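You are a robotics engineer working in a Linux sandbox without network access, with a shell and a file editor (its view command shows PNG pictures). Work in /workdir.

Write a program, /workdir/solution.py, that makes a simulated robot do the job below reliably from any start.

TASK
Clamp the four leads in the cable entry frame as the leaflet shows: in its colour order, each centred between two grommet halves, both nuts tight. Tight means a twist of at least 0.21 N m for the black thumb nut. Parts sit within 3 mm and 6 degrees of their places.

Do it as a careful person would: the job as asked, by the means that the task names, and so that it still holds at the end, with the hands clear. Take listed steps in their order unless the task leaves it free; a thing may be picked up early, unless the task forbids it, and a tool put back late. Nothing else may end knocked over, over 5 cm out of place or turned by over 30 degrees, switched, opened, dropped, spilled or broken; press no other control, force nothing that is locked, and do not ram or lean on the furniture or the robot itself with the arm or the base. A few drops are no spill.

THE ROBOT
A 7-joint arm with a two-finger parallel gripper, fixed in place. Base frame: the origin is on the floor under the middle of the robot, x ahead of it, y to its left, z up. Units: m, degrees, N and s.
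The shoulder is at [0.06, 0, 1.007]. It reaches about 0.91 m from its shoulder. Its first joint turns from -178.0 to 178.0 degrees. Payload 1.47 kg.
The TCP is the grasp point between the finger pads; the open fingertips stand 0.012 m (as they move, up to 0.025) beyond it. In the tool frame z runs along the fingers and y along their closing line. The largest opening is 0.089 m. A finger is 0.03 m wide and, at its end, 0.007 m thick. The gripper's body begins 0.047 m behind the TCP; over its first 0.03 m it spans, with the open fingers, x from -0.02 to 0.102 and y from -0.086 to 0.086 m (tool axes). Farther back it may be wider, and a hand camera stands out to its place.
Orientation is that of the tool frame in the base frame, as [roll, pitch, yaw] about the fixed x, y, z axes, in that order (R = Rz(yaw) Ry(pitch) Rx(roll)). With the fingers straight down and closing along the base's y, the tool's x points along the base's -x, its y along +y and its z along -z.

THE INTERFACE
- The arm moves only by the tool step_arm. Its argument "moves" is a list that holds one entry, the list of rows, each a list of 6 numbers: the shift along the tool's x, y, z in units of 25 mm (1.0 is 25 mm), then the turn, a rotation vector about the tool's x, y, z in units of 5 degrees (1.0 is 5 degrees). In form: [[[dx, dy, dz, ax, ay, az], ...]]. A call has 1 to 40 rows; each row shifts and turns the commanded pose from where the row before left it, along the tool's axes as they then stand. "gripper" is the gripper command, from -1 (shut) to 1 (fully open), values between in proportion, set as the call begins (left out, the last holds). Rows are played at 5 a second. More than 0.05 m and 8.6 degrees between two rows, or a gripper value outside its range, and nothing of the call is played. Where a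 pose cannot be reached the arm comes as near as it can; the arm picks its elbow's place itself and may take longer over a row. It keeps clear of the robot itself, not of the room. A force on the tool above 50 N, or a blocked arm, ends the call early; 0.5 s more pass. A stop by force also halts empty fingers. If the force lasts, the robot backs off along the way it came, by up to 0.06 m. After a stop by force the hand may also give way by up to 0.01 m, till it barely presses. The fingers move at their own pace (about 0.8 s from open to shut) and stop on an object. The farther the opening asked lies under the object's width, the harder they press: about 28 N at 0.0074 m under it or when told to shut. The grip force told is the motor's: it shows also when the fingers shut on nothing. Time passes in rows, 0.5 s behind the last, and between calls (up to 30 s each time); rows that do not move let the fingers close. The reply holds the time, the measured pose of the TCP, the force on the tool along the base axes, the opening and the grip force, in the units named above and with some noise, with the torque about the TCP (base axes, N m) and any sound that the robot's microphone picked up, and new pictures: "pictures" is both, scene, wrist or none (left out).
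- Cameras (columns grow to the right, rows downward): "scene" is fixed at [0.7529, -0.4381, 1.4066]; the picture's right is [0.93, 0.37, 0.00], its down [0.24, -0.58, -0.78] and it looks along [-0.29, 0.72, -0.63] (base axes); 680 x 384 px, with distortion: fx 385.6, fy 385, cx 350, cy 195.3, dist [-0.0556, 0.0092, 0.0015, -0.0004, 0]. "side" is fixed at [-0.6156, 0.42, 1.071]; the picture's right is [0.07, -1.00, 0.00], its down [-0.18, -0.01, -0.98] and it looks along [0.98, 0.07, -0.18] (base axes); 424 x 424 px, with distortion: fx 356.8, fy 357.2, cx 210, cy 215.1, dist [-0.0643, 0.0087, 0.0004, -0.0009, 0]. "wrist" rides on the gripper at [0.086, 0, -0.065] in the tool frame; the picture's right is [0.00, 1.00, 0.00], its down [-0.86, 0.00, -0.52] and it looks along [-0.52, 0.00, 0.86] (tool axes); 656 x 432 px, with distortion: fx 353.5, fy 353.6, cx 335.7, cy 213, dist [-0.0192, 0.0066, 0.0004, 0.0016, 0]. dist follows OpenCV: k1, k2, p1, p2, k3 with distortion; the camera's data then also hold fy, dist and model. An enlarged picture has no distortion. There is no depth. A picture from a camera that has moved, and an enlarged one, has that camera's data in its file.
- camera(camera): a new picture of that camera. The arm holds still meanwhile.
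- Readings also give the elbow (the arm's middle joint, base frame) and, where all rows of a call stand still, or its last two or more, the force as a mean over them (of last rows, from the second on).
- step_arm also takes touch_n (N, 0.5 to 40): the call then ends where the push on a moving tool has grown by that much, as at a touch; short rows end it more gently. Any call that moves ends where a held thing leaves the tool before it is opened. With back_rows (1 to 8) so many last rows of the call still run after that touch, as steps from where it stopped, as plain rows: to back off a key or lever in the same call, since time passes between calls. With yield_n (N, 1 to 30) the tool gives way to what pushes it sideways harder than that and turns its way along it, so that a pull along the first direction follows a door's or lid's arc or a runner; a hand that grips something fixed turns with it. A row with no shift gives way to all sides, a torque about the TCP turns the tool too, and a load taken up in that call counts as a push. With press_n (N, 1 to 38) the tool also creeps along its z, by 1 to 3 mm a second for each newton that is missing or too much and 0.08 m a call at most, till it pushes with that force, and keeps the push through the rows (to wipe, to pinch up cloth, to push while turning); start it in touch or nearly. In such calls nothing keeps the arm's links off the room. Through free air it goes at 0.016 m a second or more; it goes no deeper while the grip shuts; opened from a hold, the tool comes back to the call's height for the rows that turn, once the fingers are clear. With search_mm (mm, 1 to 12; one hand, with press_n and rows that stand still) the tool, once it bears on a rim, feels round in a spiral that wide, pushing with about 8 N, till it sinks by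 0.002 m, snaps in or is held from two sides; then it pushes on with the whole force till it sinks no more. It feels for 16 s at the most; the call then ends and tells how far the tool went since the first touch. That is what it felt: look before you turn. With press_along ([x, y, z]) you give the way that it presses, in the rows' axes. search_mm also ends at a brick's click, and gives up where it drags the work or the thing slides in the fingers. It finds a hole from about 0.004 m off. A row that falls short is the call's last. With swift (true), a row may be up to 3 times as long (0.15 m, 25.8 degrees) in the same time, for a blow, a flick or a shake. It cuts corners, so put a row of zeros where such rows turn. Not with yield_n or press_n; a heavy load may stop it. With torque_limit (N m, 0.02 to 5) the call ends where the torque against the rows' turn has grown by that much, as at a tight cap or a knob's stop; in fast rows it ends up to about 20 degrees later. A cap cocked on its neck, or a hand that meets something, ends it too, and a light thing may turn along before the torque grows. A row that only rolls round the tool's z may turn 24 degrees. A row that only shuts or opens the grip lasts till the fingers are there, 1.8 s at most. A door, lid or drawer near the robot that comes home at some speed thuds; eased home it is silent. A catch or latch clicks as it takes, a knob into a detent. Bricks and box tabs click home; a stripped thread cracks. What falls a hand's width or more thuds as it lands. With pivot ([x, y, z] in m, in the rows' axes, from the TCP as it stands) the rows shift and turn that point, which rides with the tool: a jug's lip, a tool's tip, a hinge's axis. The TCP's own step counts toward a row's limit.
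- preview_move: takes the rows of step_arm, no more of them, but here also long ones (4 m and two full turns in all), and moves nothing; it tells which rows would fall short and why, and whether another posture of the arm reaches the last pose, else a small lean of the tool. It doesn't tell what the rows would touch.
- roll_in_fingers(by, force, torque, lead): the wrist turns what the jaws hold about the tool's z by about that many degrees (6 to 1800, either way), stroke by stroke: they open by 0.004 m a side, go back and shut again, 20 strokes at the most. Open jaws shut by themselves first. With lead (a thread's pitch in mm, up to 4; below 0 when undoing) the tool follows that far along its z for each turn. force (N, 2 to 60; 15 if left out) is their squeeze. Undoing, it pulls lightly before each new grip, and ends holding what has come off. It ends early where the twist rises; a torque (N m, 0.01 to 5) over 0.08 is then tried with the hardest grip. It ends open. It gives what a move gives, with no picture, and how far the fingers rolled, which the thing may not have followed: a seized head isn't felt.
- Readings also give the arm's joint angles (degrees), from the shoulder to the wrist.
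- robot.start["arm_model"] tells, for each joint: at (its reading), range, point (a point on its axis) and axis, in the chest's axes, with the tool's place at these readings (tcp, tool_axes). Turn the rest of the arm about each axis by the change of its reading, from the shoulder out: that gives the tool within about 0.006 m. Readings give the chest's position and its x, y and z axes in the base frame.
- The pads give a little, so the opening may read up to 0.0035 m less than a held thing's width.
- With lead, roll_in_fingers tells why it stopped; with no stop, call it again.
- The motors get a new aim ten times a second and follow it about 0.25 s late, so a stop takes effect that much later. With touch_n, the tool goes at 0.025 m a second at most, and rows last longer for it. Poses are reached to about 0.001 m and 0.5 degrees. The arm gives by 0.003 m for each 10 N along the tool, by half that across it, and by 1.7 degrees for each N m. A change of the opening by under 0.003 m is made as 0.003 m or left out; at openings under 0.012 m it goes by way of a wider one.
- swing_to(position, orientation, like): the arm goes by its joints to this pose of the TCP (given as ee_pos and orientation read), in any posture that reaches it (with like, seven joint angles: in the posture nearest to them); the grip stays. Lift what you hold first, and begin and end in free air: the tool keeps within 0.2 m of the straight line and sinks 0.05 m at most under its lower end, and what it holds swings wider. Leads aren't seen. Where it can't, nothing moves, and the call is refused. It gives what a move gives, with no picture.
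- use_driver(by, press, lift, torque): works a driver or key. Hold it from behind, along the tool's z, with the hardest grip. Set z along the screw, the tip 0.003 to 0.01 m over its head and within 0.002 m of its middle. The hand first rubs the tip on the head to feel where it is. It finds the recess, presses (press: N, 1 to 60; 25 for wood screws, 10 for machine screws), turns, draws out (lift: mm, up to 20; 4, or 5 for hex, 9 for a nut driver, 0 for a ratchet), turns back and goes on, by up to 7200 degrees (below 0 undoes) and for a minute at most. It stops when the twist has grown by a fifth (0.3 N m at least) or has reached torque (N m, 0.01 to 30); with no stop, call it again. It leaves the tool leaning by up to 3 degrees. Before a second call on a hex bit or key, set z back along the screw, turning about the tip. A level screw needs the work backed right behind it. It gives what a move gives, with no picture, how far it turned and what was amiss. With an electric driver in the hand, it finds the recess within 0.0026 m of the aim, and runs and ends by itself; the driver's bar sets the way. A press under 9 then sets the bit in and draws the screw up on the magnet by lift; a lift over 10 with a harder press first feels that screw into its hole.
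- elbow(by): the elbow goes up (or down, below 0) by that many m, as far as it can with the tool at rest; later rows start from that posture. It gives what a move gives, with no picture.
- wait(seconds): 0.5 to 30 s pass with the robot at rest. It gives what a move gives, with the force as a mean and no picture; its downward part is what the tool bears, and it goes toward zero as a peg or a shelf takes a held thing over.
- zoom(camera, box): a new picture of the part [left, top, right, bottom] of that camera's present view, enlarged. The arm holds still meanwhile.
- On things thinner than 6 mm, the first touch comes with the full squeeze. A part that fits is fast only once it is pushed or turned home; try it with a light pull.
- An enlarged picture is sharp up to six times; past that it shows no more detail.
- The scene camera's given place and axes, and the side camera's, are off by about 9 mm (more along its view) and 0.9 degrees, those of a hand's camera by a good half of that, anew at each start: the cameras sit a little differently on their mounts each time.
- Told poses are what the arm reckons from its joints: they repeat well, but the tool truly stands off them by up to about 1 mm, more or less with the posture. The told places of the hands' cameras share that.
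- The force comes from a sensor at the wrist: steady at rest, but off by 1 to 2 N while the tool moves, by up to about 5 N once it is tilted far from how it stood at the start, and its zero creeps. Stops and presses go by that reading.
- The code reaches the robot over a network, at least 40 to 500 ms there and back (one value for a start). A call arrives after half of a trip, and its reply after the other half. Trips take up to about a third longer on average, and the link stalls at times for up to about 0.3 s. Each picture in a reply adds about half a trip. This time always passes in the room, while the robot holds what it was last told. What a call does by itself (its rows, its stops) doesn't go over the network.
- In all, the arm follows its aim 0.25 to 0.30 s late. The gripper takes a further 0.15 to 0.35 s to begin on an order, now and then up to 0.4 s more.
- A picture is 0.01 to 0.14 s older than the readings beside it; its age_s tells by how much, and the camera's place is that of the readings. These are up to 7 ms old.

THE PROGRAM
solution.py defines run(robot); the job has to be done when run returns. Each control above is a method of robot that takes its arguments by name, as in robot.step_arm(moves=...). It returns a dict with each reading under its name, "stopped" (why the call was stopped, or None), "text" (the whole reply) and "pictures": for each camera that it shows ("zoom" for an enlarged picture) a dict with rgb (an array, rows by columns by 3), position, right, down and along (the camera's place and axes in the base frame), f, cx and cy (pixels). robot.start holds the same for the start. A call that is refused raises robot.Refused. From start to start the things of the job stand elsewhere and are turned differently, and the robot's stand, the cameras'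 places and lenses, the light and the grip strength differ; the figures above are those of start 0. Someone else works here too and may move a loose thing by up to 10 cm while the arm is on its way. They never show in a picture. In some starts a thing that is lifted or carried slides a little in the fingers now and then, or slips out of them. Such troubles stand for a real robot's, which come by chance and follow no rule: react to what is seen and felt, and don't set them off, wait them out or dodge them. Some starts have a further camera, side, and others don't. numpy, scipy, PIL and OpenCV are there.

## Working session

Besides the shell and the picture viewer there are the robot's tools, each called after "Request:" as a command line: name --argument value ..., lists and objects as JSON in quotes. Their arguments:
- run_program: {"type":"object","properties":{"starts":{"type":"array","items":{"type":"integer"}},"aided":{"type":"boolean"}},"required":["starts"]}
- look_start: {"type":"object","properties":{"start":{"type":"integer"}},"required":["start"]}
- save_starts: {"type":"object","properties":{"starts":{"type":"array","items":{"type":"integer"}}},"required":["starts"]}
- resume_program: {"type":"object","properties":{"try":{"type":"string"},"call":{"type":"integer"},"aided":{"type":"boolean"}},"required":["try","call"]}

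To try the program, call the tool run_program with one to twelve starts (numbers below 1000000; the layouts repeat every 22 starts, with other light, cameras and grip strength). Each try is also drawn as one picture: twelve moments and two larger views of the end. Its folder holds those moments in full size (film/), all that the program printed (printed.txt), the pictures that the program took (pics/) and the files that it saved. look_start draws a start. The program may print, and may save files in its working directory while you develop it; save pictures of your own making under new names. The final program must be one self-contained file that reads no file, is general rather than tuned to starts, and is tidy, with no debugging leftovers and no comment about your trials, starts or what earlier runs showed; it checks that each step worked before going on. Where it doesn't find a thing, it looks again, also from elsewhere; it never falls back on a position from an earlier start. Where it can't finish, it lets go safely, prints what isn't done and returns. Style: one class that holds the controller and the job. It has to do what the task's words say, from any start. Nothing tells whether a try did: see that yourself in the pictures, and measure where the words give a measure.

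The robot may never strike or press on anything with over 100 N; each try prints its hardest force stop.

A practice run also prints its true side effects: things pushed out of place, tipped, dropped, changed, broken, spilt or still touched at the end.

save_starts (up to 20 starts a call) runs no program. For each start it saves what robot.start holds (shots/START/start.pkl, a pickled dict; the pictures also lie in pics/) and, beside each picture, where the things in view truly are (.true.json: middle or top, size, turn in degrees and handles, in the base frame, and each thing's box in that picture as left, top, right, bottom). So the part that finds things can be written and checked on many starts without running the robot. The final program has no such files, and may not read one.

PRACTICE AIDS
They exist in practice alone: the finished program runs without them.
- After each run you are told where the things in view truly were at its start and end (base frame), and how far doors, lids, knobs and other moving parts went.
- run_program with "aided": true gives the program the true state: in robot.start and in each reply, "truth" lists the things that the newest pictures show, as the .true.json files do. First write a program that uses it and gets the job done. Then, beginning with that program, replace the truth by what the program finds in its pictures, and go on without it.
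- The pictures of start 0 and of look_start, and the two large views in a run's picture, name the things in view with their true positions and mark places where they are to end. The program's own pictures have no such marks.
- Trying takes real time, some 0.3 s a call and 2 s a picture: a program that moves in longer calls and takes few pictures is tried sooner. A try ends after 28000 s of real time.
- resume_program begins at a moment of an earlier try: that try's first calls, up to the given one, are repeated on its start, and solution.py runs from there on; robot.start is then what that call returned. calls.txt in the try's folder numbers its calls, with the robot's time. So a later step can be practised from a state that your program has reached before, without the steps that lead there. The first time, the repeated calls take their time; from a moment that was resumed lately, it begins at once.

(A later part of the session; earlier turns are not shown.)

```bash
cd /workdir && sed -n 288,304p src/job.py; cat src/vision.py
```

```text
                    self.see_frame(views, [body(thing)])
                elif other.role != "leaflet":
                    self.refit(views, other)
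        if not self.refit(views, thing):
            self.forget(thing)
            self.look_around(thing.T[:3, 3], attempt + 1)
            raise RuntimeError(f"the {thing.name} is not where it was")

    def see_frame(self, views, covers):
        """Corrects the frame's pose by close views."""
        frame = self.the("frame")
        for blurs in (FINER, (6, 5, 4, 3, 2, *FINER)):
            T = fit(views, *body(frame), (3, 3, 1, 0.05, 0.05, 2), blurs, covers)
            if support(views, frame.form, T, covers)[0] > 0.45:
                return self.set_frame(T)
        raise RuntimeError("the frame is not where it was")



# ---------------------------------------------------------------- seeing

# Each tint's log ratios of red and of blue to green and its log brightness, all against the bench's,
# then their spreads.
TINTS = {
    "bench": (0.0, 0.0, -0.1, 0.035, 0.07, 0.45),
    "grey": (-0.09, 0.2, -0.3, 0.04, 0.06, 0.5),
    "paper": (-0.02, 0.17, 0.15, 0.04, 0.06, 0.3),
    "slate": (-0.22, 0.38, -0.6, 0.07, 0.09, 0.5),
    "blue": (-0.8, 1.0, -0.9, 0.3, 0.3, 0.5),
    "black": (-0.02, 0.15, -1.8, 0.12, 0.18, 0.35),
    "brass": (0.22, -0.85, -0.6, 0.1, 0.3, 0.45),
    "yellow": (0.15, -1.2, -0.2, 0.1, 0.3, 0.45),
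    "orange": (0.75, -0.6, -0.3, 0.2, 0.3, 0.45),
    "green": (-1.2, -0.55, -0.8, 0.4, 0.25, 0.5),
}


def make_view(picture, position, mount, gap):
    """A picture of the wrist camera, taken with the TCP at this position."""
    axes = Rotation.from_matrix(np.column_stack([picture[k] for k in ("right", "down", "along")])).as_matrix()
    tool = pose(position, axes @ CAMERA[:3, :3].T)
    rgb = np.asarray(picture["rgb"], np.float32)
    return Record(rgb=rgb, image=cv2.GaussianBlur(16 * np.sqrt(rgb + 4), (0, 0), 0.7), tool=tool, pose=tool @ mount,
                  f=picture["f"], centre=np.array([picture["cx"], picture["cy"]]) - 0.5, gap=gap,
                  covers=[(jaws(gap), tool)])


def hue_and_light(rgb):
    logs = np.log(cv2.GaussianBlur(rgb, (0, 0), 0.7) + 6)
    return logs[..., ::2] - logs[..., 1:2], logs.mean(2)


def bench_hue(pictures):
    """The commonest pale warm hue."""
    hues = np.vstack([hue[light > 4] for hue, light in (hue_and_light(rgb[::3, ::3]) for rgb in pictures)])
    counts, red, blue = np.histogram2d(*hues.T, bins=60, range=((-0.1, 0.3), (-0.6, -0.08)))
    i, j = np.unravel_index(cv2.GaussianBlur(counts, (0, 0), 2).argmax(), counts.shape)
    return np.array([red[i:i + 2].mean(), blue[j:j + 2].mean()], np.float32)


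def add_tints(view, bench):
    """Gives the view, for each tint, a map of how likely each pixel is to have it."""
    hue, light = hue_and_light(view.rgb)
    hue = hue - bench
    plain = np.linalg.norm(hue, axis=2) < 0.07
    plain &= light > np.percentile(light, 90) - 0.8
    light = light - (np.median(light[plain]) if plain.mean() > 0.02 else np.percentile(light, 90))
    features = np.dstack([hue, light])
    odds = {name: (1 + np.sum(((features - np.float32(t[:3])) / np.float32(t[3:])) ** 2, 2) / 6) ** -4.5
            / float(np.prod(t[3:])) ** 0.5 for name, t in TINTS.items()}
    total = sum(odds.values()) + 0.002
    view.tints = {name: odds[name] / total for name in odds}
    view.tints["grey"] = view.tints["paper"] = view.tints["white"] = view.tints["grey"] + view.tints["paper"]
    view.tints["brass"] = view.tints["yellow"] = view.tints["brass"] + view.tints["yellow"]
    return view


def silhouette(view, bodies, grow=0):
    """The pixels that the bodies take up, and those within `grow` pixels of them."""
    mask = np.zeros(view.image.shape[:2], np.uint8)
    for form, T in bodies:
        for s in form.solids:
            pixels = np.clip(project(view, carry(T, s.corners)), -4000, 4000)
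            hull = cv2.convexHull(np.round(8 * pixels).astype(np.int32))
            cv2.fillConvexPoly(mask, hull, 1, shift=3)
            if grow:
                cv2.polylines(mask, [hull], True, 1, 2 * int(grow), shift=3)
    return mask > 0


def scale(view, T):
    """Pixels for each mm at the place of T."""
    return view.f * MM / np.linalg.norm(T[:3, 3] - view.pose[:3, 3])


def fit(views, form, T, spread, blurs, covers=(), axes=np.eye(3), slack=0.5 * MM):
    """The pose near T at which the shape's edges lie best on those in the views.

    `spread` tells how far off T may be (mm and degrees, along `axes`). `blurs` (mm) narrow the choice of
    edges round by round. Each of several views may stand off its told place a little."""
    basis = np.kron(np.eye(2), axes)
    prior = basis @ np.diag(np.r_[np.multiply(spread[:3], MM), np.radians(spread[3:])] ** -2.0) @ basis.T
    firmness = (slack if len(views) > 1 else 1e-6) ** -2
    shifts, guess = np.zeros((len(views), 3)), T
    for blur in blurs:
        H, g, terms = prior.copy(), prior @ offset(T, guess), []
        for view, shift in zip(views, shifts):
            U = pose(shift) @ T
            pixels = max(blur * scale(view, T), 1.0)
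            marks = edge_points(view, form, U, covers, max(3.0, min(pixels, 8.0)))
            gap, sure = match(view, marks, pixels)
            J = pixel_rates(view, marks, U[:3, 3])
            weighted = J.T * sure / (1 + pixels ** 2 / 2)
            A, b = weighted @ J, weighted @ gap * 1.3
            K, c = np.linalg.inv(A[:3, :3] + firmness * np.eye(3)), b[:3] - firmness * shift
            H += A - A[:, :3] @ K @ A[:3]
            g += b - A[:, :3] @ K @ c
            terms.append((K, c, A[:3]))
        step = np.linalg.solve(H, g)
        for shift, (K, c, A) in zip(shifts, terms):
            shift += K @ (c - A @ step)
        T = nudged(T, step)
    return T


def support(views, form, T, covers=(), blur=0.4):
    """The share of the shape's edges that the views bear out, and how many points were looked at."""
    sure = np.concatenate([match(v, edge_points(v, form, T, covers, 3.0), max(blur * scale(v, T), 1.0))[1]
                           for v in views])
    return sure.sum() / (len(sure) + 5), len(sure)


def fill(views, form, T, tint, covers=()):
    """How much of the shape's silhouette has the tint, less how much of the strip around it has."""
    totals = np.zeros((2, 2))
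    for view in views:
        free = ~silhouette(view, [*covers, *view.covers, *riders(form, T)], 1)
        within = silhouette(view, [(form, T)])
        strip = silhouette(view, [(form, T)], 2 + 3 * scale(view, T)) & ~silhouette(view, [(form, T)], 1)
        for total, part in zip(totals, (within & free, strip & free)):
            total += view.tints[tint][part].sum(), part.sum()
    share = totals[:, 0] / (totals[:, 1] + 10)
    return share[0] - 0.7 * share[1]


def plan_view(views, tints, low, size, cell, z, covers):
    """Maps of the tints on the level z, from the corner `low` on, without what the bodies cover."""
    level = np.array([[cell, 0, low[0]], [0, cell, low[1]], [0, 0, z]])
    sums = np.zeros((size[1], size[0], len(tints) + 1), np.float32)
    for view in views:
        K = np.array([[view.f, 0, view.centre[0]], [0, view.f, view.centre[1]], [0, 0, 1]])
        to_picture = K @ view.pose[:3, :3].T @ (level - np.outer(view.pose[:3, 3], Z))
        rows, columns = np.indices(view.image.shape[:2], np.float32)
        steep = np.maximum(-unit(rays(view, np.dstack([columns, rows])[::8, ::8]))[..., 2], 0) ** 8
        weight = cv2.resize(steep.astype(np.float32), view.image.shape[1::-1]) * ~silhouette(view, view.covers, 2)
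        free = ~silhouette(view, covers, 1)
        layers = np.dstack([view.tints[t] * weight * free for t in tints] + [weight * (0.02 + 0.98 * free)])
        sums += cv2.warpPerspective(layers.astype(np.float32), to_picture, size,
                                    flags=cv2.INTER_LINEAR | cv2.WARP_INVERSE_MAP)
    return {t: sums[..., i] / (sums[..., -1] + 1e-4) for i, t in enumerate(tints)}


def sightings(views, sort, z, middle, reach, covers, most):
    """The poses on the level z, within reach of the middle, at which the marks of a kind show best."""
    marks, headings, cell = sort.marks, sort.headings, sort.cell
    margin = max(np.linalg.norm(points, axis=1).max() for _, _, points in marks) * MM + 2 * cell
    low, n = middle[:2] - reach - margin, int(2 * (reach + margin) / cell) + 2
    maps = plan_view(views, list({tint: 0 for tint, _, _ in marks}), low, (n, n), cell, z, covers)
    rows, columns = np.nonzero(cv2.dilate(maps[marks[0][0]], np.ones((5, 5), np.uint8)) > 0.4)
    places = low + cell * np.c_[columns, rows]
    near = np.linalg.norm(places - middle[:2], axis=1) < reach
    places, index = places[near], (rows * n + columns)[near]
    scores = np.zeros((len(index), len(headings)), np.float32)
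    for k, yaw in enumerate(headings):
        for tint, weight, points in marks:
            steps = np.round(points @ spin(Z, yaw)[:2, :2].T * MM / cell).astype(int) @ [1, n]
            scores[:, k] += weight * maps[tint].ravel()[index[:, None] + steps].mean(1)
    found, best = [], scores.max(1, initial=0)
    while len(found) < most and best.max(initial=0) > 0.25:
        i = best.argmax()
        found.append((best[i], pose((*places[i], z), spin(Z, headings[scores[i].argmax()]))))
        best[np.linalg.norm(places - places[i], axis=1) < max(18 * MM, margin / 3)] = 0
    return found


def patch(x, y, step=6.0):
    """Points that fill the box between these pairs of bounds."""
    return np.array(list(itertools.product(*(np.linspace(*b, 2 + int((b[1] - b[0]) / step)) for b in (x, y)))))


def border(x, y, step=8.0):
    points = patch((-x, x), (-y, y), step)
    return points[(np.abs(points) > [x - 0.1, y - 0.1]).any(1)]


def ring(radius):
    return circle(radius, (0, 0, 0), 14)[:, :2]


def calibrate(views):
    """The camera's true place on the hand, from pictures of the open fingers, and how well they bear it out."""
    form = finger_shape(views[0].gap)
    fixed = [Record(**{**vars(view), "pose": CAMERA, "covers": []}) for view in views]
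    results = []
    for guess in itertools.product((0,), (-6, 0, 6), (-12, 0, 12)):
        T = pose(CAMERA[:3, :3] @ guess * MM)
        for spread, blurs in (((8, 8, 8, 0.01, 0.01, 0.01), (5, 5, 4, 3, 2, 1.5)),
                              ((2, 2, 2, 1, 1, 1), (1, 1, 0.7, 0.5, 0.4, 0.3, 0.2, 0.2, 0.1, 0.1, 0.1))):
            T = fit(fixed, form, T, spread, blurs, slack=1e-6)
        results.append((inverse(T) @ CAMERA, support(fixed, form, T, blur=0.15)[0]))
    return max(results, key=lambda result: result[1])


# ---------------------------------------------------------------- finding things

LEAD_COLOURS = ("orange", "yellow", "green", "white")
HIGH_LEVELS = np.array([24, 36, 48, 60, 72]) * MM
LEVEL, OVER, ACROSS = np.eye(4), turned(X, 180), turned(Z, 90)


def kind(name, forms, tint, count, marks, headings, cell, levels, rests, spread, tumbles=()):
    """How to know a kind of thing.

    Its `marks` are sought at these headings, on a map with cells of this size, at these levels (mm) above the
    bench. `rests` are the ways it mostly lies and `tumbles` the other ways, each against the pattern's pose."""
    return Record(name=name, role=name.split()[-1], forms=forms, tint=tint, count=count,
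                  marks=[(tint, *m) if len(m) == 2 else m for m in marks], headings=headings, cell=cell * MM,
                  levels=np.multiply(levels, MM), rests=rests, spread=spread, tumbles=tumbles)


def catalogue():
    def lowered(mm, T=LEVEL):
        return pose((0, 0, -mm * MM)) @ T

    both_ways = [LEVEL, turned(Z, 180)]
    flat, loose = (6, 6, 0.3, 0.05, 0.05, 4), (6, 6, 8, 10, 10, 10)
    kinds = [
        kind("leaflet", [leaflet_shape()], "paper", 1,
             [(1, patch((-200, 200), (4, 40), 20)), (-1, patch((-200, 200), (-14, -8), 20)),
              (-0.5, np.array([(-226, 2), (226, 2), (-235, 8), (235, 8)]))],
             range(0, 360, 3), 6, [3], [pose((x * MM, y * MM, 0)) for x in (-12, 0, 12) for y in (-8, 0, 8)],
             (15, 15, 0.3, 0.2, 0.05, 4)),
        kind("frame", [frame_shape()], "grey", 1,
             [(1, patch((-118, 118), (-32, 32), 16)), (-0.7, border(134, 48, 16)),
              ("yellow", 0.5, patch((-90, -54), (-30, -26), 12))], range(0, 360, 4), 4, [9], [lowered(9)], flat),
        kind("tray", [tray_shape()], "slate", 1, [(1, patch((-118, 118), (-56, 56), 16)), (-0.7, border(133, 70, 16))],
             range(0, 180, 4), 4, [5], [lowered(5, T) for T in both_ways], flat),
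        kind("rack", [rack_shape()], "slate", 1, [(1.4, patch((-95, 95), (-33, 33), 10)), (-0.7, border(108, 47, 12))],
             range(0, 180, 4), 4, [10], [lowered(10)], flat),
        kind("bar", [bar_shape()], "grey", 1, [(1, patch((-106, 106), (-9, 9), 9)), (-0.8, border(121, 23, 12))],
             range(0, 180, 3), 3, [14], [LEVEL], loose, [turned(X, 90)]),
        kind("washer", [washer_shape()], "brass", 2, [(1, ring(7)), (-1, ring(16))], [0], 1.5, [10], [LEVEL],
             (5, 5, 6, 15, 15, 1), [turned(X, 35)]),
        kind("nut", [nut_shape()], "black", 2, [(1, np.vstack([ring(7), ring(12)])), (-1, ring(22))], [0], 2, [13],
             [LEVEL], (5, 5, 6, 12, 12, 1), [OVER, turned(X, 90), turned(X, 25)]),
    ]
    for colour, groove in (("blue", 8.2), ("black", 5.6)):
        kinds.append(kind(colour + " half", [half_shape(groove)], colour, 4,
                          [(1, patch((-17, 17), (-14, 14))), (-0.8, border(28, 24))], range(0, 180, 10), 2, [9],
                          [LEVEL, OVER, ACROSS, ACROSS @ OVER], (5, 5, 4, 6, 6, 12),
                          [lowered(-8, turned(X, 90)), lowered(-12, turned(Y, 90))]))
    forms = [lead_shape(7.5), lead_shape(5)]
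    boots = np.vstack([patch((50 * s, 66 * s)[::s], (-3, 3)) for s in SIDES])
    for colour in LEAD_COLOURS:
        kinds.append(kind(colour + " lead", forms, colour, 1,
                          [(0.7, patch((-38, 38), (-2, 2))), ("black", 0.5, boots), (-0.6, patch((-30, 30), (-15, 15), 31))],
                          range(0, 180, 4), 2, [11, 24], [ACROSS], loose, [ACROSS @ turned(X, 18 * s) for s in SIDES]))
    return {sort.name: sort for sort in kinds}


def body(thing):
    return thing.form, thing.T


def seeing(views, form, T, most=4):
    """The views that show the shape best."""
    points = carry(T, form.points[::max(1, len(form.points) // 40)])
    worth = []
    for view in views:
        eye = view.pose[:3, 3]
        seen = inside(view, project(view, points), 3) & ~hidden(points, eye, view.covers, 0)
        worth.append(seen.mean() ** 2 * scale(view, T) * max(unit(eye - T[:3, 3])[2], 0) if seen.mean() > 0.2 else 0)
    return [views[i] for i in np.argsort(worth)[::-1][:most] if worth[i] > 0.15 * max(worth)]


def grade(views, sort, form, T, covers):
    """How well the views bear out a thing at this pose: above 1 it is surely there."""
    tinted = Record(solids=form.solids[:1], riders=[]) if sort.role == "lead" else form
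    return support(views, form, T, covers)[0] + fill(views, tinted, T, sort.tint, covers)


def nearby(bodies, form, T, margin=40 * MM):
    return [(f, U) for f, U in bodies if np.linalg.norm(U[:3, 3] - T[:3, 3]) < f.radius + form.radius + margin]


def shows_groove(views, T):
    """Whether the upper face of a grommet half is shaded by its groove rather than plain."""
    x, y = np.meshgrid(np.arange(-13, 14), np.arange(-12, 13, 2), indexing="ij")
    points = carry(T, np.dstack([x, y, np.full(x.shape, 9 * np.sign(T[2, 2]))]) * MM)
    ripples = []
    for view in views:
        pixels = project(view, points)
        if inside(view, pixels).all() and not hidden(points.reshape(-1, 3), view.pose[:3, 3], view.covers, 0).any():
            shade = np.median(sample(view.image, pixels).mean(2), axis=1)
            ripples.append(np.std(shade - np.polyval(np.polyfit(x[:, 0], shade, 1), x[:, 0])))
    return np.median(ripples) > 2.5 if ripples else T[2, 2] > 0


def upright(role, T):
    """The same pose of a symmetric thing, described with its z as far up as its symmetry allows."""
    if role == "lead":
        return T @ turned(Y, np.degrees(np.arctan2(T[2, 0], T[2, 2])))
    if role in ("bar", "washer") and T[2, 2] < 0:
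        T = T @ OVER
    if role in ("washer", "nut"):
        return T @ turned(Z, heading(T[2, :2]))
    return T


def best_fit(views, sort, guesses, covers):
    """The thing of this kind that fits the views best, from guesses (shape, pose)."""
    views, covers = seeing(views, *guesses[0]), nearby(covers, *guesses[0])
    grades = [0]
    size = np.clip(guesses[0][0].radius / (60 * MM), 1, 2)
    for blurs, keep in ((size * np.array([3, 3, 2, 1.5, 1]), 4), ((1.5, 1, 0.7, 0.5, 0.4, 0.3, 0.3, 0.2), 1)):
        if views:
            guesses = [(form, fit(views, form, T, sort.spread, blurs, covers)) for form, T in guesses]
            grades = [grade(views, sort, form, T, covers) for form, T in guesses]
            guesses = [guesses[i] for i in np.argsort(grades)[::-1][:keep]]
    form, T = guesses[0]
    if sort.role == "half" and abs(T[2, 2]) > 0.8 and shows_groove(views, T) != (T[2, 2] > 0):
        T = fit(views, form, T @ OVER, sort.spread, (0.5, 0.3, 0.2), covers)
    return Record(kind=sort, name=sort.name, role=sort.role, form=form, T=upright(sort.role, T), grade=max(grades), seat=None)


def covering(things, name):
    """The bodies that may hide a thing of this name; the tray and the rack only lie under others."""
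    return [body(t) for t in things if t.role not in ("tray", "rack") or name in ("tray", "rack")]


def sure(thing):
    return thing.grade > (0.9 if thing.role in ("tray", "rack") else 1.15)


def search(views, kinds, things, bench, middle, reach, anyhow=False):
    """The missing things of these kinds that the views show within reach of the middle.

    With `anyhow` they may also have tumbled, or lie on top of others."""
    found, new = [], []
    for sort in kinds:
        covers, wanted = covering(things, sort.name), missing(things, sort)
        if wanted:
            levels = [*sort.levels, *(HIGH_LEVELS if anyhow and sort.tumbles else ())]
            rests = [*sort.rests, *(sort.tumbles if anyhow else ())]
            seen = sorted((s for z in levels for s in sightings(views, sort, bench + z, middle, reach, covers, wanted + 3)),
                          key=lambda s: -s[0])[:wanted + 3]
            found += [best_fit(views, sort, [(form, T @ rest) for form in sort.forms for rest in rests], covers)
                      for strength, T in seen if strength > 0.6 * seen[0][0]]
    for thing in sorted(filter(sure, found), key=lambda t: -t.grade):
        if missing(things + new, thing.kind) and not any(same_place(thing, other) for other in things + new):
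            new.append(thing)
    return new


def missing(things, sort):
    return sort.count - sum(t.kind is sort for t in things)


def same_place(thing, other):
    """Whether two sightings cannot both be true."""
    if "tray" in (thing.role, other.role) or "rack" in (thing.role, other.role):
        return False
    return np.linalg.norm(thing.T[:3, 3] - other.T[:3, 3]) < 8 * MM or clearance(*body(thing), [body(other)]) < -4 * MM


def fixed_view(picture):
    """A picture of a camera in the room, good for rough places only."""
    rgb = np.asarray(picture["rgb"], np.float32)
    return Record(rgb=rgb, image=rgb, f=picture["f"], centre=np.array([picture["cx"], picture["cy"]]),
                  pose=pose(picture["position"], np.column_stack([picture[k] for k in ("right", "down", "along")])))


def bench_heading(views, shoulder, level):
    """The direction from the shoulder to the pale warm top that the views show on about this level."""
    places = patch((-0.85, 0.85), (-0.85, 0.85), 0.02)
    places = places[np.linalg.norm(places, axis=1) < 0.85]
    top = np.zeros(len(places), bool)
    for view in views:
        pixels = project(view, np.c_[places + shoulder[:2], np.full(len(places), level)])
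        red, green, blue = sample(view.rgb, pixels).T
        top |= inside(view, pixels) & (red > 70) & (abs(green / 0.91 - red) < 0.12 * red) & (abs(blue - 0.68 * red) < 0.19 * red)
    return heading(places[top].sum(0))


def bench_level(views, middle, levels):
    """The one of the levels on which the views agree best about where the bench is bare."""
    places = patch((-0.6, 0.6), (-0.6, 0.6), 0.008) + middle[:2]
    layers = [np.dstack([view.tints["bench"], ~silhouette(view, view.covers, 3)]) for view in views]

    def discord(z):
        pixels = [project(view, np.c_[places, np.full(len(places), z)]) for view in views]
        bare, seen = np.array([sample(layer, p) * inside(view, p)[:, None]
                               for view, layer, p in zip(views, layers, pixels)]).T
        mean = np.sum(seen * bare, 1, keepdims=True) / (seen.sum(1, keepdims=True) + 1e-6)
        return np.average((bare - mean) ** 2, weights=seen)

    return min(levels, key=discord)


def bench_outline(views, level, middle):
    """The corners of the bench's top."""
    low, cell = middle[:2] - 0.8, 0.008
    bare = plan_view(views, ["bench"], low, (200, 200), cell, level, [])["bench"] > 0.5
    bare = cv2.morphologyEx(bare.astype(np.uint8), cv2.MORPH_OPEN, np.ones((3, 3), np.uint8))
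    contours = cv2.findContours(bare, cv2.RETR_EXTERNAL, cv2.CHAIN_APPROX_SIMPLE)[0]
    return np.float32(low + cell * cv2.convexHull(max(contours, key=cv2.contourArea))[:, 0])


def colour_order(view, leaflet):
    """The leads' colours in the leaflet's view from above, from the end with the label on; None if unclear."""
    def share(tint, points):
        points = np.c_[points, np.zeros(len(points))] * MM
        return sample(view.tints[tint], project(view, carry(leaflet @ turned(X, LEAFLET_LEAN), points))[None]).mean()

    readings = []
    for middle, way in itertools.product(patch((130, 140), (42, 52), 1.0), SIDES):
        label = share("yellow", middle + way * np.array([(-36, -11), (-34, -11), (-23, -11), (-21, -11)]))
        lanes = [{colour: share(colour, middle + way * np.array([(0.4 * x, y) for y in (10, 12, 14)]))
                  for colour in LEAD_COLOURS} for x in SLOTS]
        order = max(itertools.permutations(LEAD_COLOURS), key=lambda o: sum(lane[c] for lane, c in zip(lanes, o)))
        readings.append((min(label, *(lane[colour] for lane, colour in zip(lanes, order))), order))
    clarity, order = max(readings)
    return order if clarity > 0.5 else None
```

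```bash
cd /workdir && cat src/geo.py src/kin.py src/models.py
```

```text
import functools
import itertools
from types import SimpleNamespace as Record

import cv2
import numpy as np
from scipy.spatial import ConvexHull
from scipy.spatial.transform import Rotation

MM = 0.001
X, Y, Z = np.eye(3)
GRAIN = 4.0             # the least contrast that counts as an edge


# ---------------------------------------------------------------- poses

def unit(v):
    return v / np.maximum(np.linalg.norm(v, axis=-1, keepdims=True), 1e-12)


def spin(axis, degrees):
    return Rotation.from_rotvec(np.radians(degrees) * unit(np.asarray(axis, float))).as_matrix()


def pose(at=(0, 0, 0), axes=np.eye(3)):
    T = np.eye(4)
    T[:3, :3], T[:3, 3] = axes, at
    return T


def turned(axis, degrees):
    return pose(axes=spin(axis, degrees))


def inverse(T):
    return pose(-T[:3, :3].T @ T[:3, 3], T[:3, :3].T)


def carry(T, points):
    return np.asarray(points) @ T[:3, :3].T + T[:3, 3]


def nudged(T, d):
    """T shifted by d[:3] and turned by d[3:] (radians) about its origin, along the outer axes."""
    return pose(T[:3, 3] + d[:3], Rotation.from_rotvec(d[3:]).as_matrix() @ T[:3, :3])


def offset(A, B):
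    """The nudge that takes pose A to pose B."""
    return np.r_[B[:3, 3] - A[:3, 3], Rotation.from_matrix(B[:3, :3] @ A[:3, :3].T).as_rotvec()]


def apart(A, B):
    """Distance (m) and angle (degrees) between two poses."""
    d = offset(A, B)
    return np.linalg.norm(d[:3]), np.degrees(np.linalg.norm(d[3:]))


def angle(a, b):
    return np.degrees(np.arccos(np.clip(unit(a) @ unit(b), -1, 1)))


def heading(v):
    return np.degrees(np.arctan2(v[1], v[0]))


# ---------------------------------------------------------------- shapes

def solid(corners, smooth=0.0):
    """A convex body from its corners (mm). Edges flatter than `smooth` degrees show only in outline.

    An edge is a row of its two ends, the normals of its two faces and whether it is smooth."""
    corners = np.asarray(corners, float) * MM
    hull = ConvexHull(corners)
    planes = hull.equations
    edges = []
    for i, others in enumerate(hull.neighbors):
        for k, j in enumerate(others):
            bend = planes[i, :3] @ planes[j, :3]
            if j > i and bend < 0.99999:
                a, b = corners[np.delete(hull.simplices[i], k)]
                edges.append(np.r_[a, b, planes[i, :3], planes[j, :3], bend > np.cos(np.radians(smooth))])
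    _, first = np.unique(np.round(planes, 6), axis=0, return_index=True)
    middle = (corners.min(0) + corners.max(0)) / 2
    return Record(corners=corners, planes=planes[first], edges=np.array(edges), middle=middle,
                  radius=np.linalg.norm(corners - middle, axis=1).max())


def block(low, high, bevel=0.0):
    """A box between two corners (mm), with bevelled edges."""
    middle, half = np.add(low, high) / 2, np.abs(np.subtract(high, low)) / 2
    signs = np.array(list(itertools.product((-1, 1), repeat=3)))
    return solid([middle + s * (half - bevel * (1 - keep)) for s in signs for keep in np.eye(3)])


def plate(low, high, radius):
    """A box between two corners (mm), with the edges along y rounded."""
    middle, half = np.add(low, high) / 2, np.abs(np.subtract(high, low)) / 2
    signs = np.array(list(itertools.product((-1, 1), repeat=3)))
    return solid([middle + s * (half - radius * np.array([1 - np.cos(a), 0, 1 - np.sin(a)]))
                  for s in signs for a in np.linspace(0, np.pi / 2, 5)], smooth=25)


def lathe(profile, at=(0, 0, 0), axes=np.eye(3), sides=36):
    """A convex body of revolution about z from (radius, z) pairs (mm)."""
    rings = np.vstack([circle(r, (0, 0, z), sides) for r, z in profile])
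    return solid(rings @ np.transpose(axes) + at, smooth=360 / sides + 8)


def circle(radius, at, sides=36):
    a = np.linspace(0, 2 * np.pi, sides, endpoint=False)
    return np.c_[radius * np.cos(a), radius * np.sin(a), np.zeros(sides)] + at


def drawn(points, face, closed=True):
    """The edges of a line (mm) that lies on a face with the given normal."""
    a = np.asarray(points, float) * MM
    edges = np.c_[a, np.roll(a, -1, axis=0), np.tile(face, (len(a), 2)), np.zeros(len(a))]
    return edges if closed else edges[:-1]


def distance(points, solids):
    """How far the points lie outside the nearest of the solids; below zero inside."""
    out = np.full(len(points), np.inf)
    for s in solids:
        out = np.minimum(out, (points @ s.planes[:, :3].T + s.planes[:, 3]).max(1))
    return out


def pieces(edges, length):
    """The edges cut into short pieces: each piece's edge and two ends."""
    counts = np.ceil(np.linalg.norm(edges[:, 3:6] - edges[:, 0:3], axis=1) / length + 1e-6).astype(int)
    index = np.repeat(np.arange(len(edges)), counts)
    step = (edges[index, 3:6] - edges[index, 0:3]) / counts[index, None]
    first = edges[index, 0:3] + step * (np.arange(len(index)) - (np.cumsum(counts) - counts)[index])[:, None]
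    return index, first, first + step


def shape(solids, lines=(), cut=None, grain=2.5 * MM):
    """A body made of solids and drawn lines, without the edges that are buried or that `cut` takes away."""
    edges = list(lines)
    for s in solids:
        index, a, b = pieces(s.edges, 0.6 * MM)
        keep = distance((a + b) / 2, [o for o in solids if o is not s]) > 0.02 * MM
        if cut:
            keep &= ~cut((a + b) / 2 / MM)
        joined = keep[1:] & keep[:-1] & (index[1:] == index[:-1])
        begins, ends = keep & ~np.r_[False, joined], keep & ~np.r_[joined, False]
        edges.append(np.c_[a[begins], b[ends], s.edges[index[begins], 6:]])
    corners = np.vstack([s.corners for s in solids])
    points = np.vstack([corners] + [pieces(s.edges, grain)[1] for s in solids])
    _, first = np.unique(np.round(points / grain * 1.5), axis=0, return_index=True)
    return Record(solids=solids, edges=np.vstack(edges), corners=corners, points=points[first], riders=[],
                  low=corners.min(0), high=corners.max(0), radius=np.linalg.norm(corners, axis=1).max())


def squeezed(form, axis, ratio):
    """The shape, shortened a little along one of its own axes."""
    k = 1 + (ratio - 1) * np.abs(axis)
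    solids = [solid(s.corners * k / MM) for s in form.solids]
    return Record(**{**vars(form), "solids": solids, "edges": form.edges * np.r_[k, k, np.ones(7)]})


def riders(form, T):
    """The bodies that sit on a shape and move with it."""
    return [(other, T @ U) for other, U in form.riders]


def hidden(points, eye, bodies, margin):
    """Which points are hidden from the eye by the bodies, given as (shape, pose)."""
    out = np.zeros(len(points), bool)
    for form, T in bodies:
        back = inverse(T)
        p, e = carry(back, points), carry(back, eye)
        ray = unit(p - e)
        for s in form.solids:
            to_middle = s.middle - e
            near = np.flatnonzero(~out & (to_middle @ to_middle - (ray @ to_middle) ** 2 < (s.radius + MM) ** 2))
            if not len(near):
                continue
            at_point = p[near] @ s.planes[:, :3].T + s.planes[:, 3] - margin
            at_eye = s.planes[:, :3] @ e + s.planes[:, 3] - margin
            with np.errstate(divide="ignore", invalid="ignore"):
                t = at_point / (at_point - at_eye)
            enter = np.where(at_point > 0, np.where(at_eye > 0, 2, t), 0).max(1)
            leave = np.where((at_point <= 0) & (at_eye > 0), t, 1).min(1)
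            out[near] = enter < leave
    return out


def clearance(form, T, bodies, enough=20 * MM):
    """The least distance, up to `enough`, between a shape and the bodies; below zero where they overlap."""
    least = enough
    for other, U in bodies:
        if np.linalg.norm(T[:3, 3] - U[:3, 3]) < form.radius + other.radius + enough:
            for a, b, between in ((form, other, inverse(U) @ T), (other, form, inverse(T) @ U)):
                p = carry(between, a.points)
                p = p[np.all((p > b.low - enough) & (p < b.high + enough), axis=1)]
                if len(p):
                    least = min(least, distance(p, b.solids).min())
    return least


# ---------------------------------------------------------------- pictures

def project(view, points):
    p = carry(inverse(view.pose), points)
    return view.f * p[..., :2] / np.maximum(p[..., 2:], 1e-3) + view.centre


def rays(view, pixels):
    p = (np.asarray(pixels, float) - view.centre) / view.f
    return np.concatenate([p, np.ones_like(p[..., :1])], -1) @ view.pose[:3, :3].T


def on_level(view, pixels, z):
    """Where the lines of sight through the pixels meet the height z."""
    eye, d = view.pose[:3, 3], rays(view, pixels)
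    return eye + d * (z - eye[2]) / np.minimum(d[..., 2:], -1e-3)


def inside(view, pixels, border=0):
    size = np.array(view.image.shape[1::-1])
    return np.all((pixels >= border) & (pixels <= size - 1 - border), axis=-1)


def sample(image, pixels):
    p = np.asarray(pixels, np.float32)
    flat = p.reshape(len(p), -1, 2)
    values = cv2.remap(image, flat, None, cv2.INTER_LINEAR, borderMode=cv2.BORDER_REPLICATE)
    return values.reshape(p.shape[:-1] + image.shape[2:])


def edge_points(view, form, T, covers=(), spacing=5.0):
    """Points on the edges of a shape that the view should show, with the edges' normals in the picture."""
    eye = carry(inverse(T), view.pose[:3, 3])
    e = form.edges
    sight = eye - (e[:, 0:3] + e[:, 3:6]) / 2
    first, second = np.sum(sight * e[:, 6:9], 1) > 0, np.sum(sight * e[:, 9:12], 1) > 0
    index = np.flatnonzero((first != second) | first & (e[:, 12] == 0))
    a, b = project(view, carry(T, e[index, 0:3])), project(view, carry(T, e[index, 3:6]))
    length = np.minimum(np.linalg.norm(b - a, axis=1), 3000)
    ends = np.cumsum(length)
    stations = np.arange(spacing / 2, length.sum() - 1e-6, spacing)
    k = np.searchsorted(ends, stations)
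    part = 1 - (ends[k] - stations) / length[k]
    index = index[k]
    world = carry(T, e[index, 0:3] + part[:, None] * (e[index, 3:6] - e[index, 0:3]))
    pixel = project(view, world)
    keep = inside(view, pixel, 4)
    keep[keep] = ~hidden(world[keep], view.pose[:3, 3], [(form, T)], -0.1 * MM)
    keep[keep] = ~hidden(world[keep], view.pose[:3, 3], [*covers, *view.covers, *riders(form, T)], 0.4 * MM)
    normal = unit(b - a)[k] @ [[0, 1], [-1, 0]]
    return Record(world=world[keep], pixel=pixel[keep], normal=normal[keep])


def edge_peaks(view, marks, reach):
    """Sub-pixel places and weights of the contrast peaks that lie across each edge point."""
    across = marks.pixel[:, None] + np.arange(-reach - 2, reach + 3)[None, :, None] * marks.normal[:, None]
    along = marks.normal[:, None] @ [[0, 1], [-1, 0]]
    strips = sum(sample(view.image, across + t * along) for t in (-2, -1, 0, 1, 2)) / 5
    contrast = np.linalg.norm(strips[:, 2:] - strips[:, :-2], axis=2)
    left, mid, right = contrast[:, :-2], contrast[:, 1:-1], contrast[:, 2:]
    peak = (mid > left) & (mid >= right) & (mid > GRAIN)
    peak &= mid > 0.35 * cv2.dilate(contrast, np.ones((1, 7), np.uint8))[:, 1:-1]
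    shift = 0.5 * (left - right) / np.minimum(left - 2 * mid + right, -1e-6)
    return np.arange(-reach, reach + 1) + np.clip(shift, -0.5, 0.5), peak * mid / (mid + 3 * GRAIN)


def match(view, marks, blur):
    """A soft choice among the peaks near each edge point: how far it lies off, and how sure it is."""
    if not len(marks.pixel):
        return np.zeros(0), np.zeros(0)
    place, weight = edge_peaks(view, marks, int(2.5 * blur) + 1)
    weight = weight * np.exp(-0.5 * (place / blur) ** 2)
    total = weight.sum(1)
    return (weight * place).sum(1) / np.maximum(total, 1e-9), total / (total + 0.25)


def pixel_rates(view, marks, origin):
    """How far edge points move along their normals for a nudge of their body about the origin."""
    p = carry(inverse(view.pose), marks.world)
    g = np.c_[marks.normal, -np.sum(marks.normal * p[:, :2], 1) / p[:, 2]] * view.f / p[:, 2:]
    g = g @ view.pose[:3, :3].T
    return np.c_[g, np.cross(marks.world - origin, g)]


# ---------------------------------------------------------------- the arm's geometry

def read_chain(start):
    """The joint axes and the tool's pose at one set of joint readings, in the base frame."""
    model = start["arm_model"]
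    chest = pose(start["chest position"], Rotation.from_matrix(np.transpose(start["chest axes"])).as_matrix())
    tool = pose(model["tcp"], Rotation.from_matrix(np.transpose(model["tool_axes"])).as_matrix())
    axes = unit(np.array(model["axis"]) @ chest[:3, :3].T)
    return Record(at=np.array(model["at"]), range=np.array(model["range"]), tool=chest @ tool, axes=axes,
                  points=carry(chest, model["point"]), shoulder=carry(chest, model["point"][0]))


def forward(chain, joints):
    """The tool's pose, and each joint's point and axis, at these joint angles."""
    turns = Rotation.from_rotvec(chain.axes * np.radians(joints - chain.at)[:, None]).as_matrix()
    R, t = np.eye(3), np.zeros(3)
    points, axes = np.empty((7, 3)), np.empty((7, 3))
    for i, (turn, point) in enumerate(zip(turns, chain.points)):
        points[i], axes[i] = R @ point + t, R @ chain.axes[i]
        R = R @ turn
        t = points[i] - R @ point
    return pose(t, R) @ chain.tool, points, axes


def fingers_down(yaw):
    """Tool axes with the fingers straight down and the camera towards this heading."""
    return spin(Z, yaw) @ np.diag([1.0, -1.0, -1.0])


def posture(chain, T):
    """Elbow-up joint angles for a tool pose, well inside the joints' ranges, or None."""
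    out = T[:3, 3] - chain.shoulder
    roll = (heading(out) - heading(T[:3, 0] - T[2, 0] * T[:3, 2] / min(T[2, 2] - 1, -0.1)) + 180) % 360 - 180
    q = np.array([heading(out), 10, 0, 100, 0, 60, roll], float)
    keep_straight = np.diag([0, 0, 1, 0, 0.3, 0, 0]) * 1e-6
    for _ in range(25):
        tool, points, axes = forward(chain, q)
        miss = offset(tool, T) * [1, 1, 1, 0.3, 0.3, 0.3]
        J = np.vstack([np.cross(axes, tool[:3, 3] - points).T, 0.3 * axes.T])
        step = np.degrees(np.linalg.solve(J.T @ J + keep_straight + 1e-8 * np.eye(7),
                                          J.T @ miss - keep_straight @ np.radians(q)))
        q += step * min(1, 25 / max(np.abs(step).max(), 1e-9))
        if q[3] < 10:
            return None
        if np.abs(step).max() < 0.05:
            break
    q[6] = (q[6] + 180) % 360 - 180
    free = np.all(q > chain.range[:, 0] + 8) and np.all(q < chain.range[:, 1] - 5)
    return q if free and np.linalg.norm(miss) < 0.3 * MM and q[3] > 24 and abs(q[2]) < 45 else None


# ---------------------------------------------------------------- the things (mm, in their own axes)

SLOTS = (-72, -24, 24, 72)
STUDS = (-101, 101)
RAIL_TOP, POST_TOP, STUD_TOP = 20.0, 56.0, 84.0
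LEAFLET_LEAN = 60.5
SIDES = (-1, 1)


def frame_shape():
    """The label lies at negative x and y."""
    solids = [block((-125, -38, 0), (125, 38, 8.55), 2), block((-112, -17, 5), (112, 17, RAIL_TOP), 1)]
    solids += [block((x - 6, -10, 15), (x + 6, 10, POST_TOP), 2) for x in (-48, 0, 48)]
    for x in STUDS:
        solids += [block((x - 11, -10, 15), (x + 11, 10, POST_TOP), 2),
                   lathe([(4, POST_TOP - 1), (4, STUD_TOP - 2.3), (3, STUD_TOP)], (x, 0, 0))]
    return shape(solids, [drawn([(-97, -34, 8.8), (-47, -34, 8.8), (-47, -22, 8.8), (-97, -22, 8.8)], Z)])


def half_shape(groove):
    """The groove runs along y, on top; four ears embrace the frame's posts."""
    ears = [block((a * 16.6, b * 10.6, -9), (a * 21.5, b * 17, 9), 0.6) for a in SIDES for b in SIDES]
    arc = np.linspace(0, np.pi, 13)
    lines = [drawn([(a * groove, -17, 9), (a * groove, 17, 9)], Z, False) for a in SIDES]
    lines += [drawn(np.c_[groove * np.cos(arc), np.full(13, b * 17), 9 - groove * np.sin(arc)], b * Y, False)
              for b in SIDES]
    return shape([block((-17.6, -17, -9), (17.6, 17, 9), 0.4)] + ears, lines,
                 cut=lambda p: np.hypot(p[:, 0], p[:, 2] - 9) < groove)


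def lead_shape(r):
    """The lead runs along y: a cable of this radius with a ribbed boot and a plug at either end."""
    solids = [lathe([(r, -45), (r, 45)], axes=spin(X, 90), sides=24)]
    for end in SIDES:
        for profile in ([(0.15, 44), (0.7, 45.7), (0.1, 48)], [(0.2, 47.8), (1.5, 49.6), (1, 51.6)],
                        [(0.9, 51.4), (2.2, 55), (2.2, 71)], [(2.3, 70.5), (3, 71.5), (3, 81.2), (2.3, 82)],
                        [(1, 81), (1, 86)]):
            solids.append(lathe(np.add(profile, (r, 0)), axes=spin(X, 90 * end), sides=24))
    return shape(solids)


def tray_shape():
    solids = [block((-125, -62.5, 0), (125, 62.5, 5.5), 0.8)]
    solids += [block((x - 4, 13, 3), (x + 4, 56, 15), 1) for x in (-70, 70)]
    for x in (-90.5, -34.5):
        solids += [lathe([(4.8, 3), (4.8, 15)], (x, -32, 0), sides=18), lathe([(2.8, 14), (2.8, 25)], (x, -32, 0), sides=18)]
    return shape(solids)


def rack_shape():
    solids = [block((-100, -38, 0), (100, 38, 6), 0.8)]
    for y in (-34, 34):
        solids.append(block((-100, y - 4, 3), (100, y + 4, 18), 0.8))
        solids += [block((x + s * 7, y - 4.2, 15), (x + s * 12.5, y + 4.2, 28), 0.8)
                   for x in (-75, -25, 25, 75) for s in SIDES]
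    return shape(solids)


def leaflet_shape():
    """The origin is the middle of the lower edge; the sheet leans back towards y."""
    lean = spin(X, LEAFLET_LEAN)
    rules = [[(x, 9, 0), (x, 270, 0)] for x in (-200, -67, 67, 200)]
    rules += [[(-200, y, 0), (200, y, 0)] for y in (9, 96, 184, 270)]
    board = solid(np.array(list(itertools.product((-210, 210), (0, 300), (-3, 0)))) @ lean.T)
    return shape([board], [drawn(np.array(rule) @ lean.T, lean[:, 2], False) for rule in rules], grain=6 * MM)


def bar_shape():
    holes = [drawn(circle(4.6, (x, 0, 6 * s)), s * Z) for x in STUDS for s in SIDES]
    return shape([block((-112, -15, -6), (112, 15, 6), 0.5)], holes)


def washer_shape():
    return shape([lathe([(10.5, -1.25), (10.5, 1.25)])], [drawn(circle(4.3, (0, 0, 1.25 * s)), s * Z) for s in SIDES])


def nut_shape():
    """The origin is the middle of the knurled head; the hub is below it."""
    return shape([lathe([(14.5, -5), (14.5, 5)]), lathe([(8, -8), (8, -4)])],
                 [drawn(circle(4.35, (0, 0, 5)), Z), drawn(circle(4.35, (0, 0, -8)), -Z)])
```

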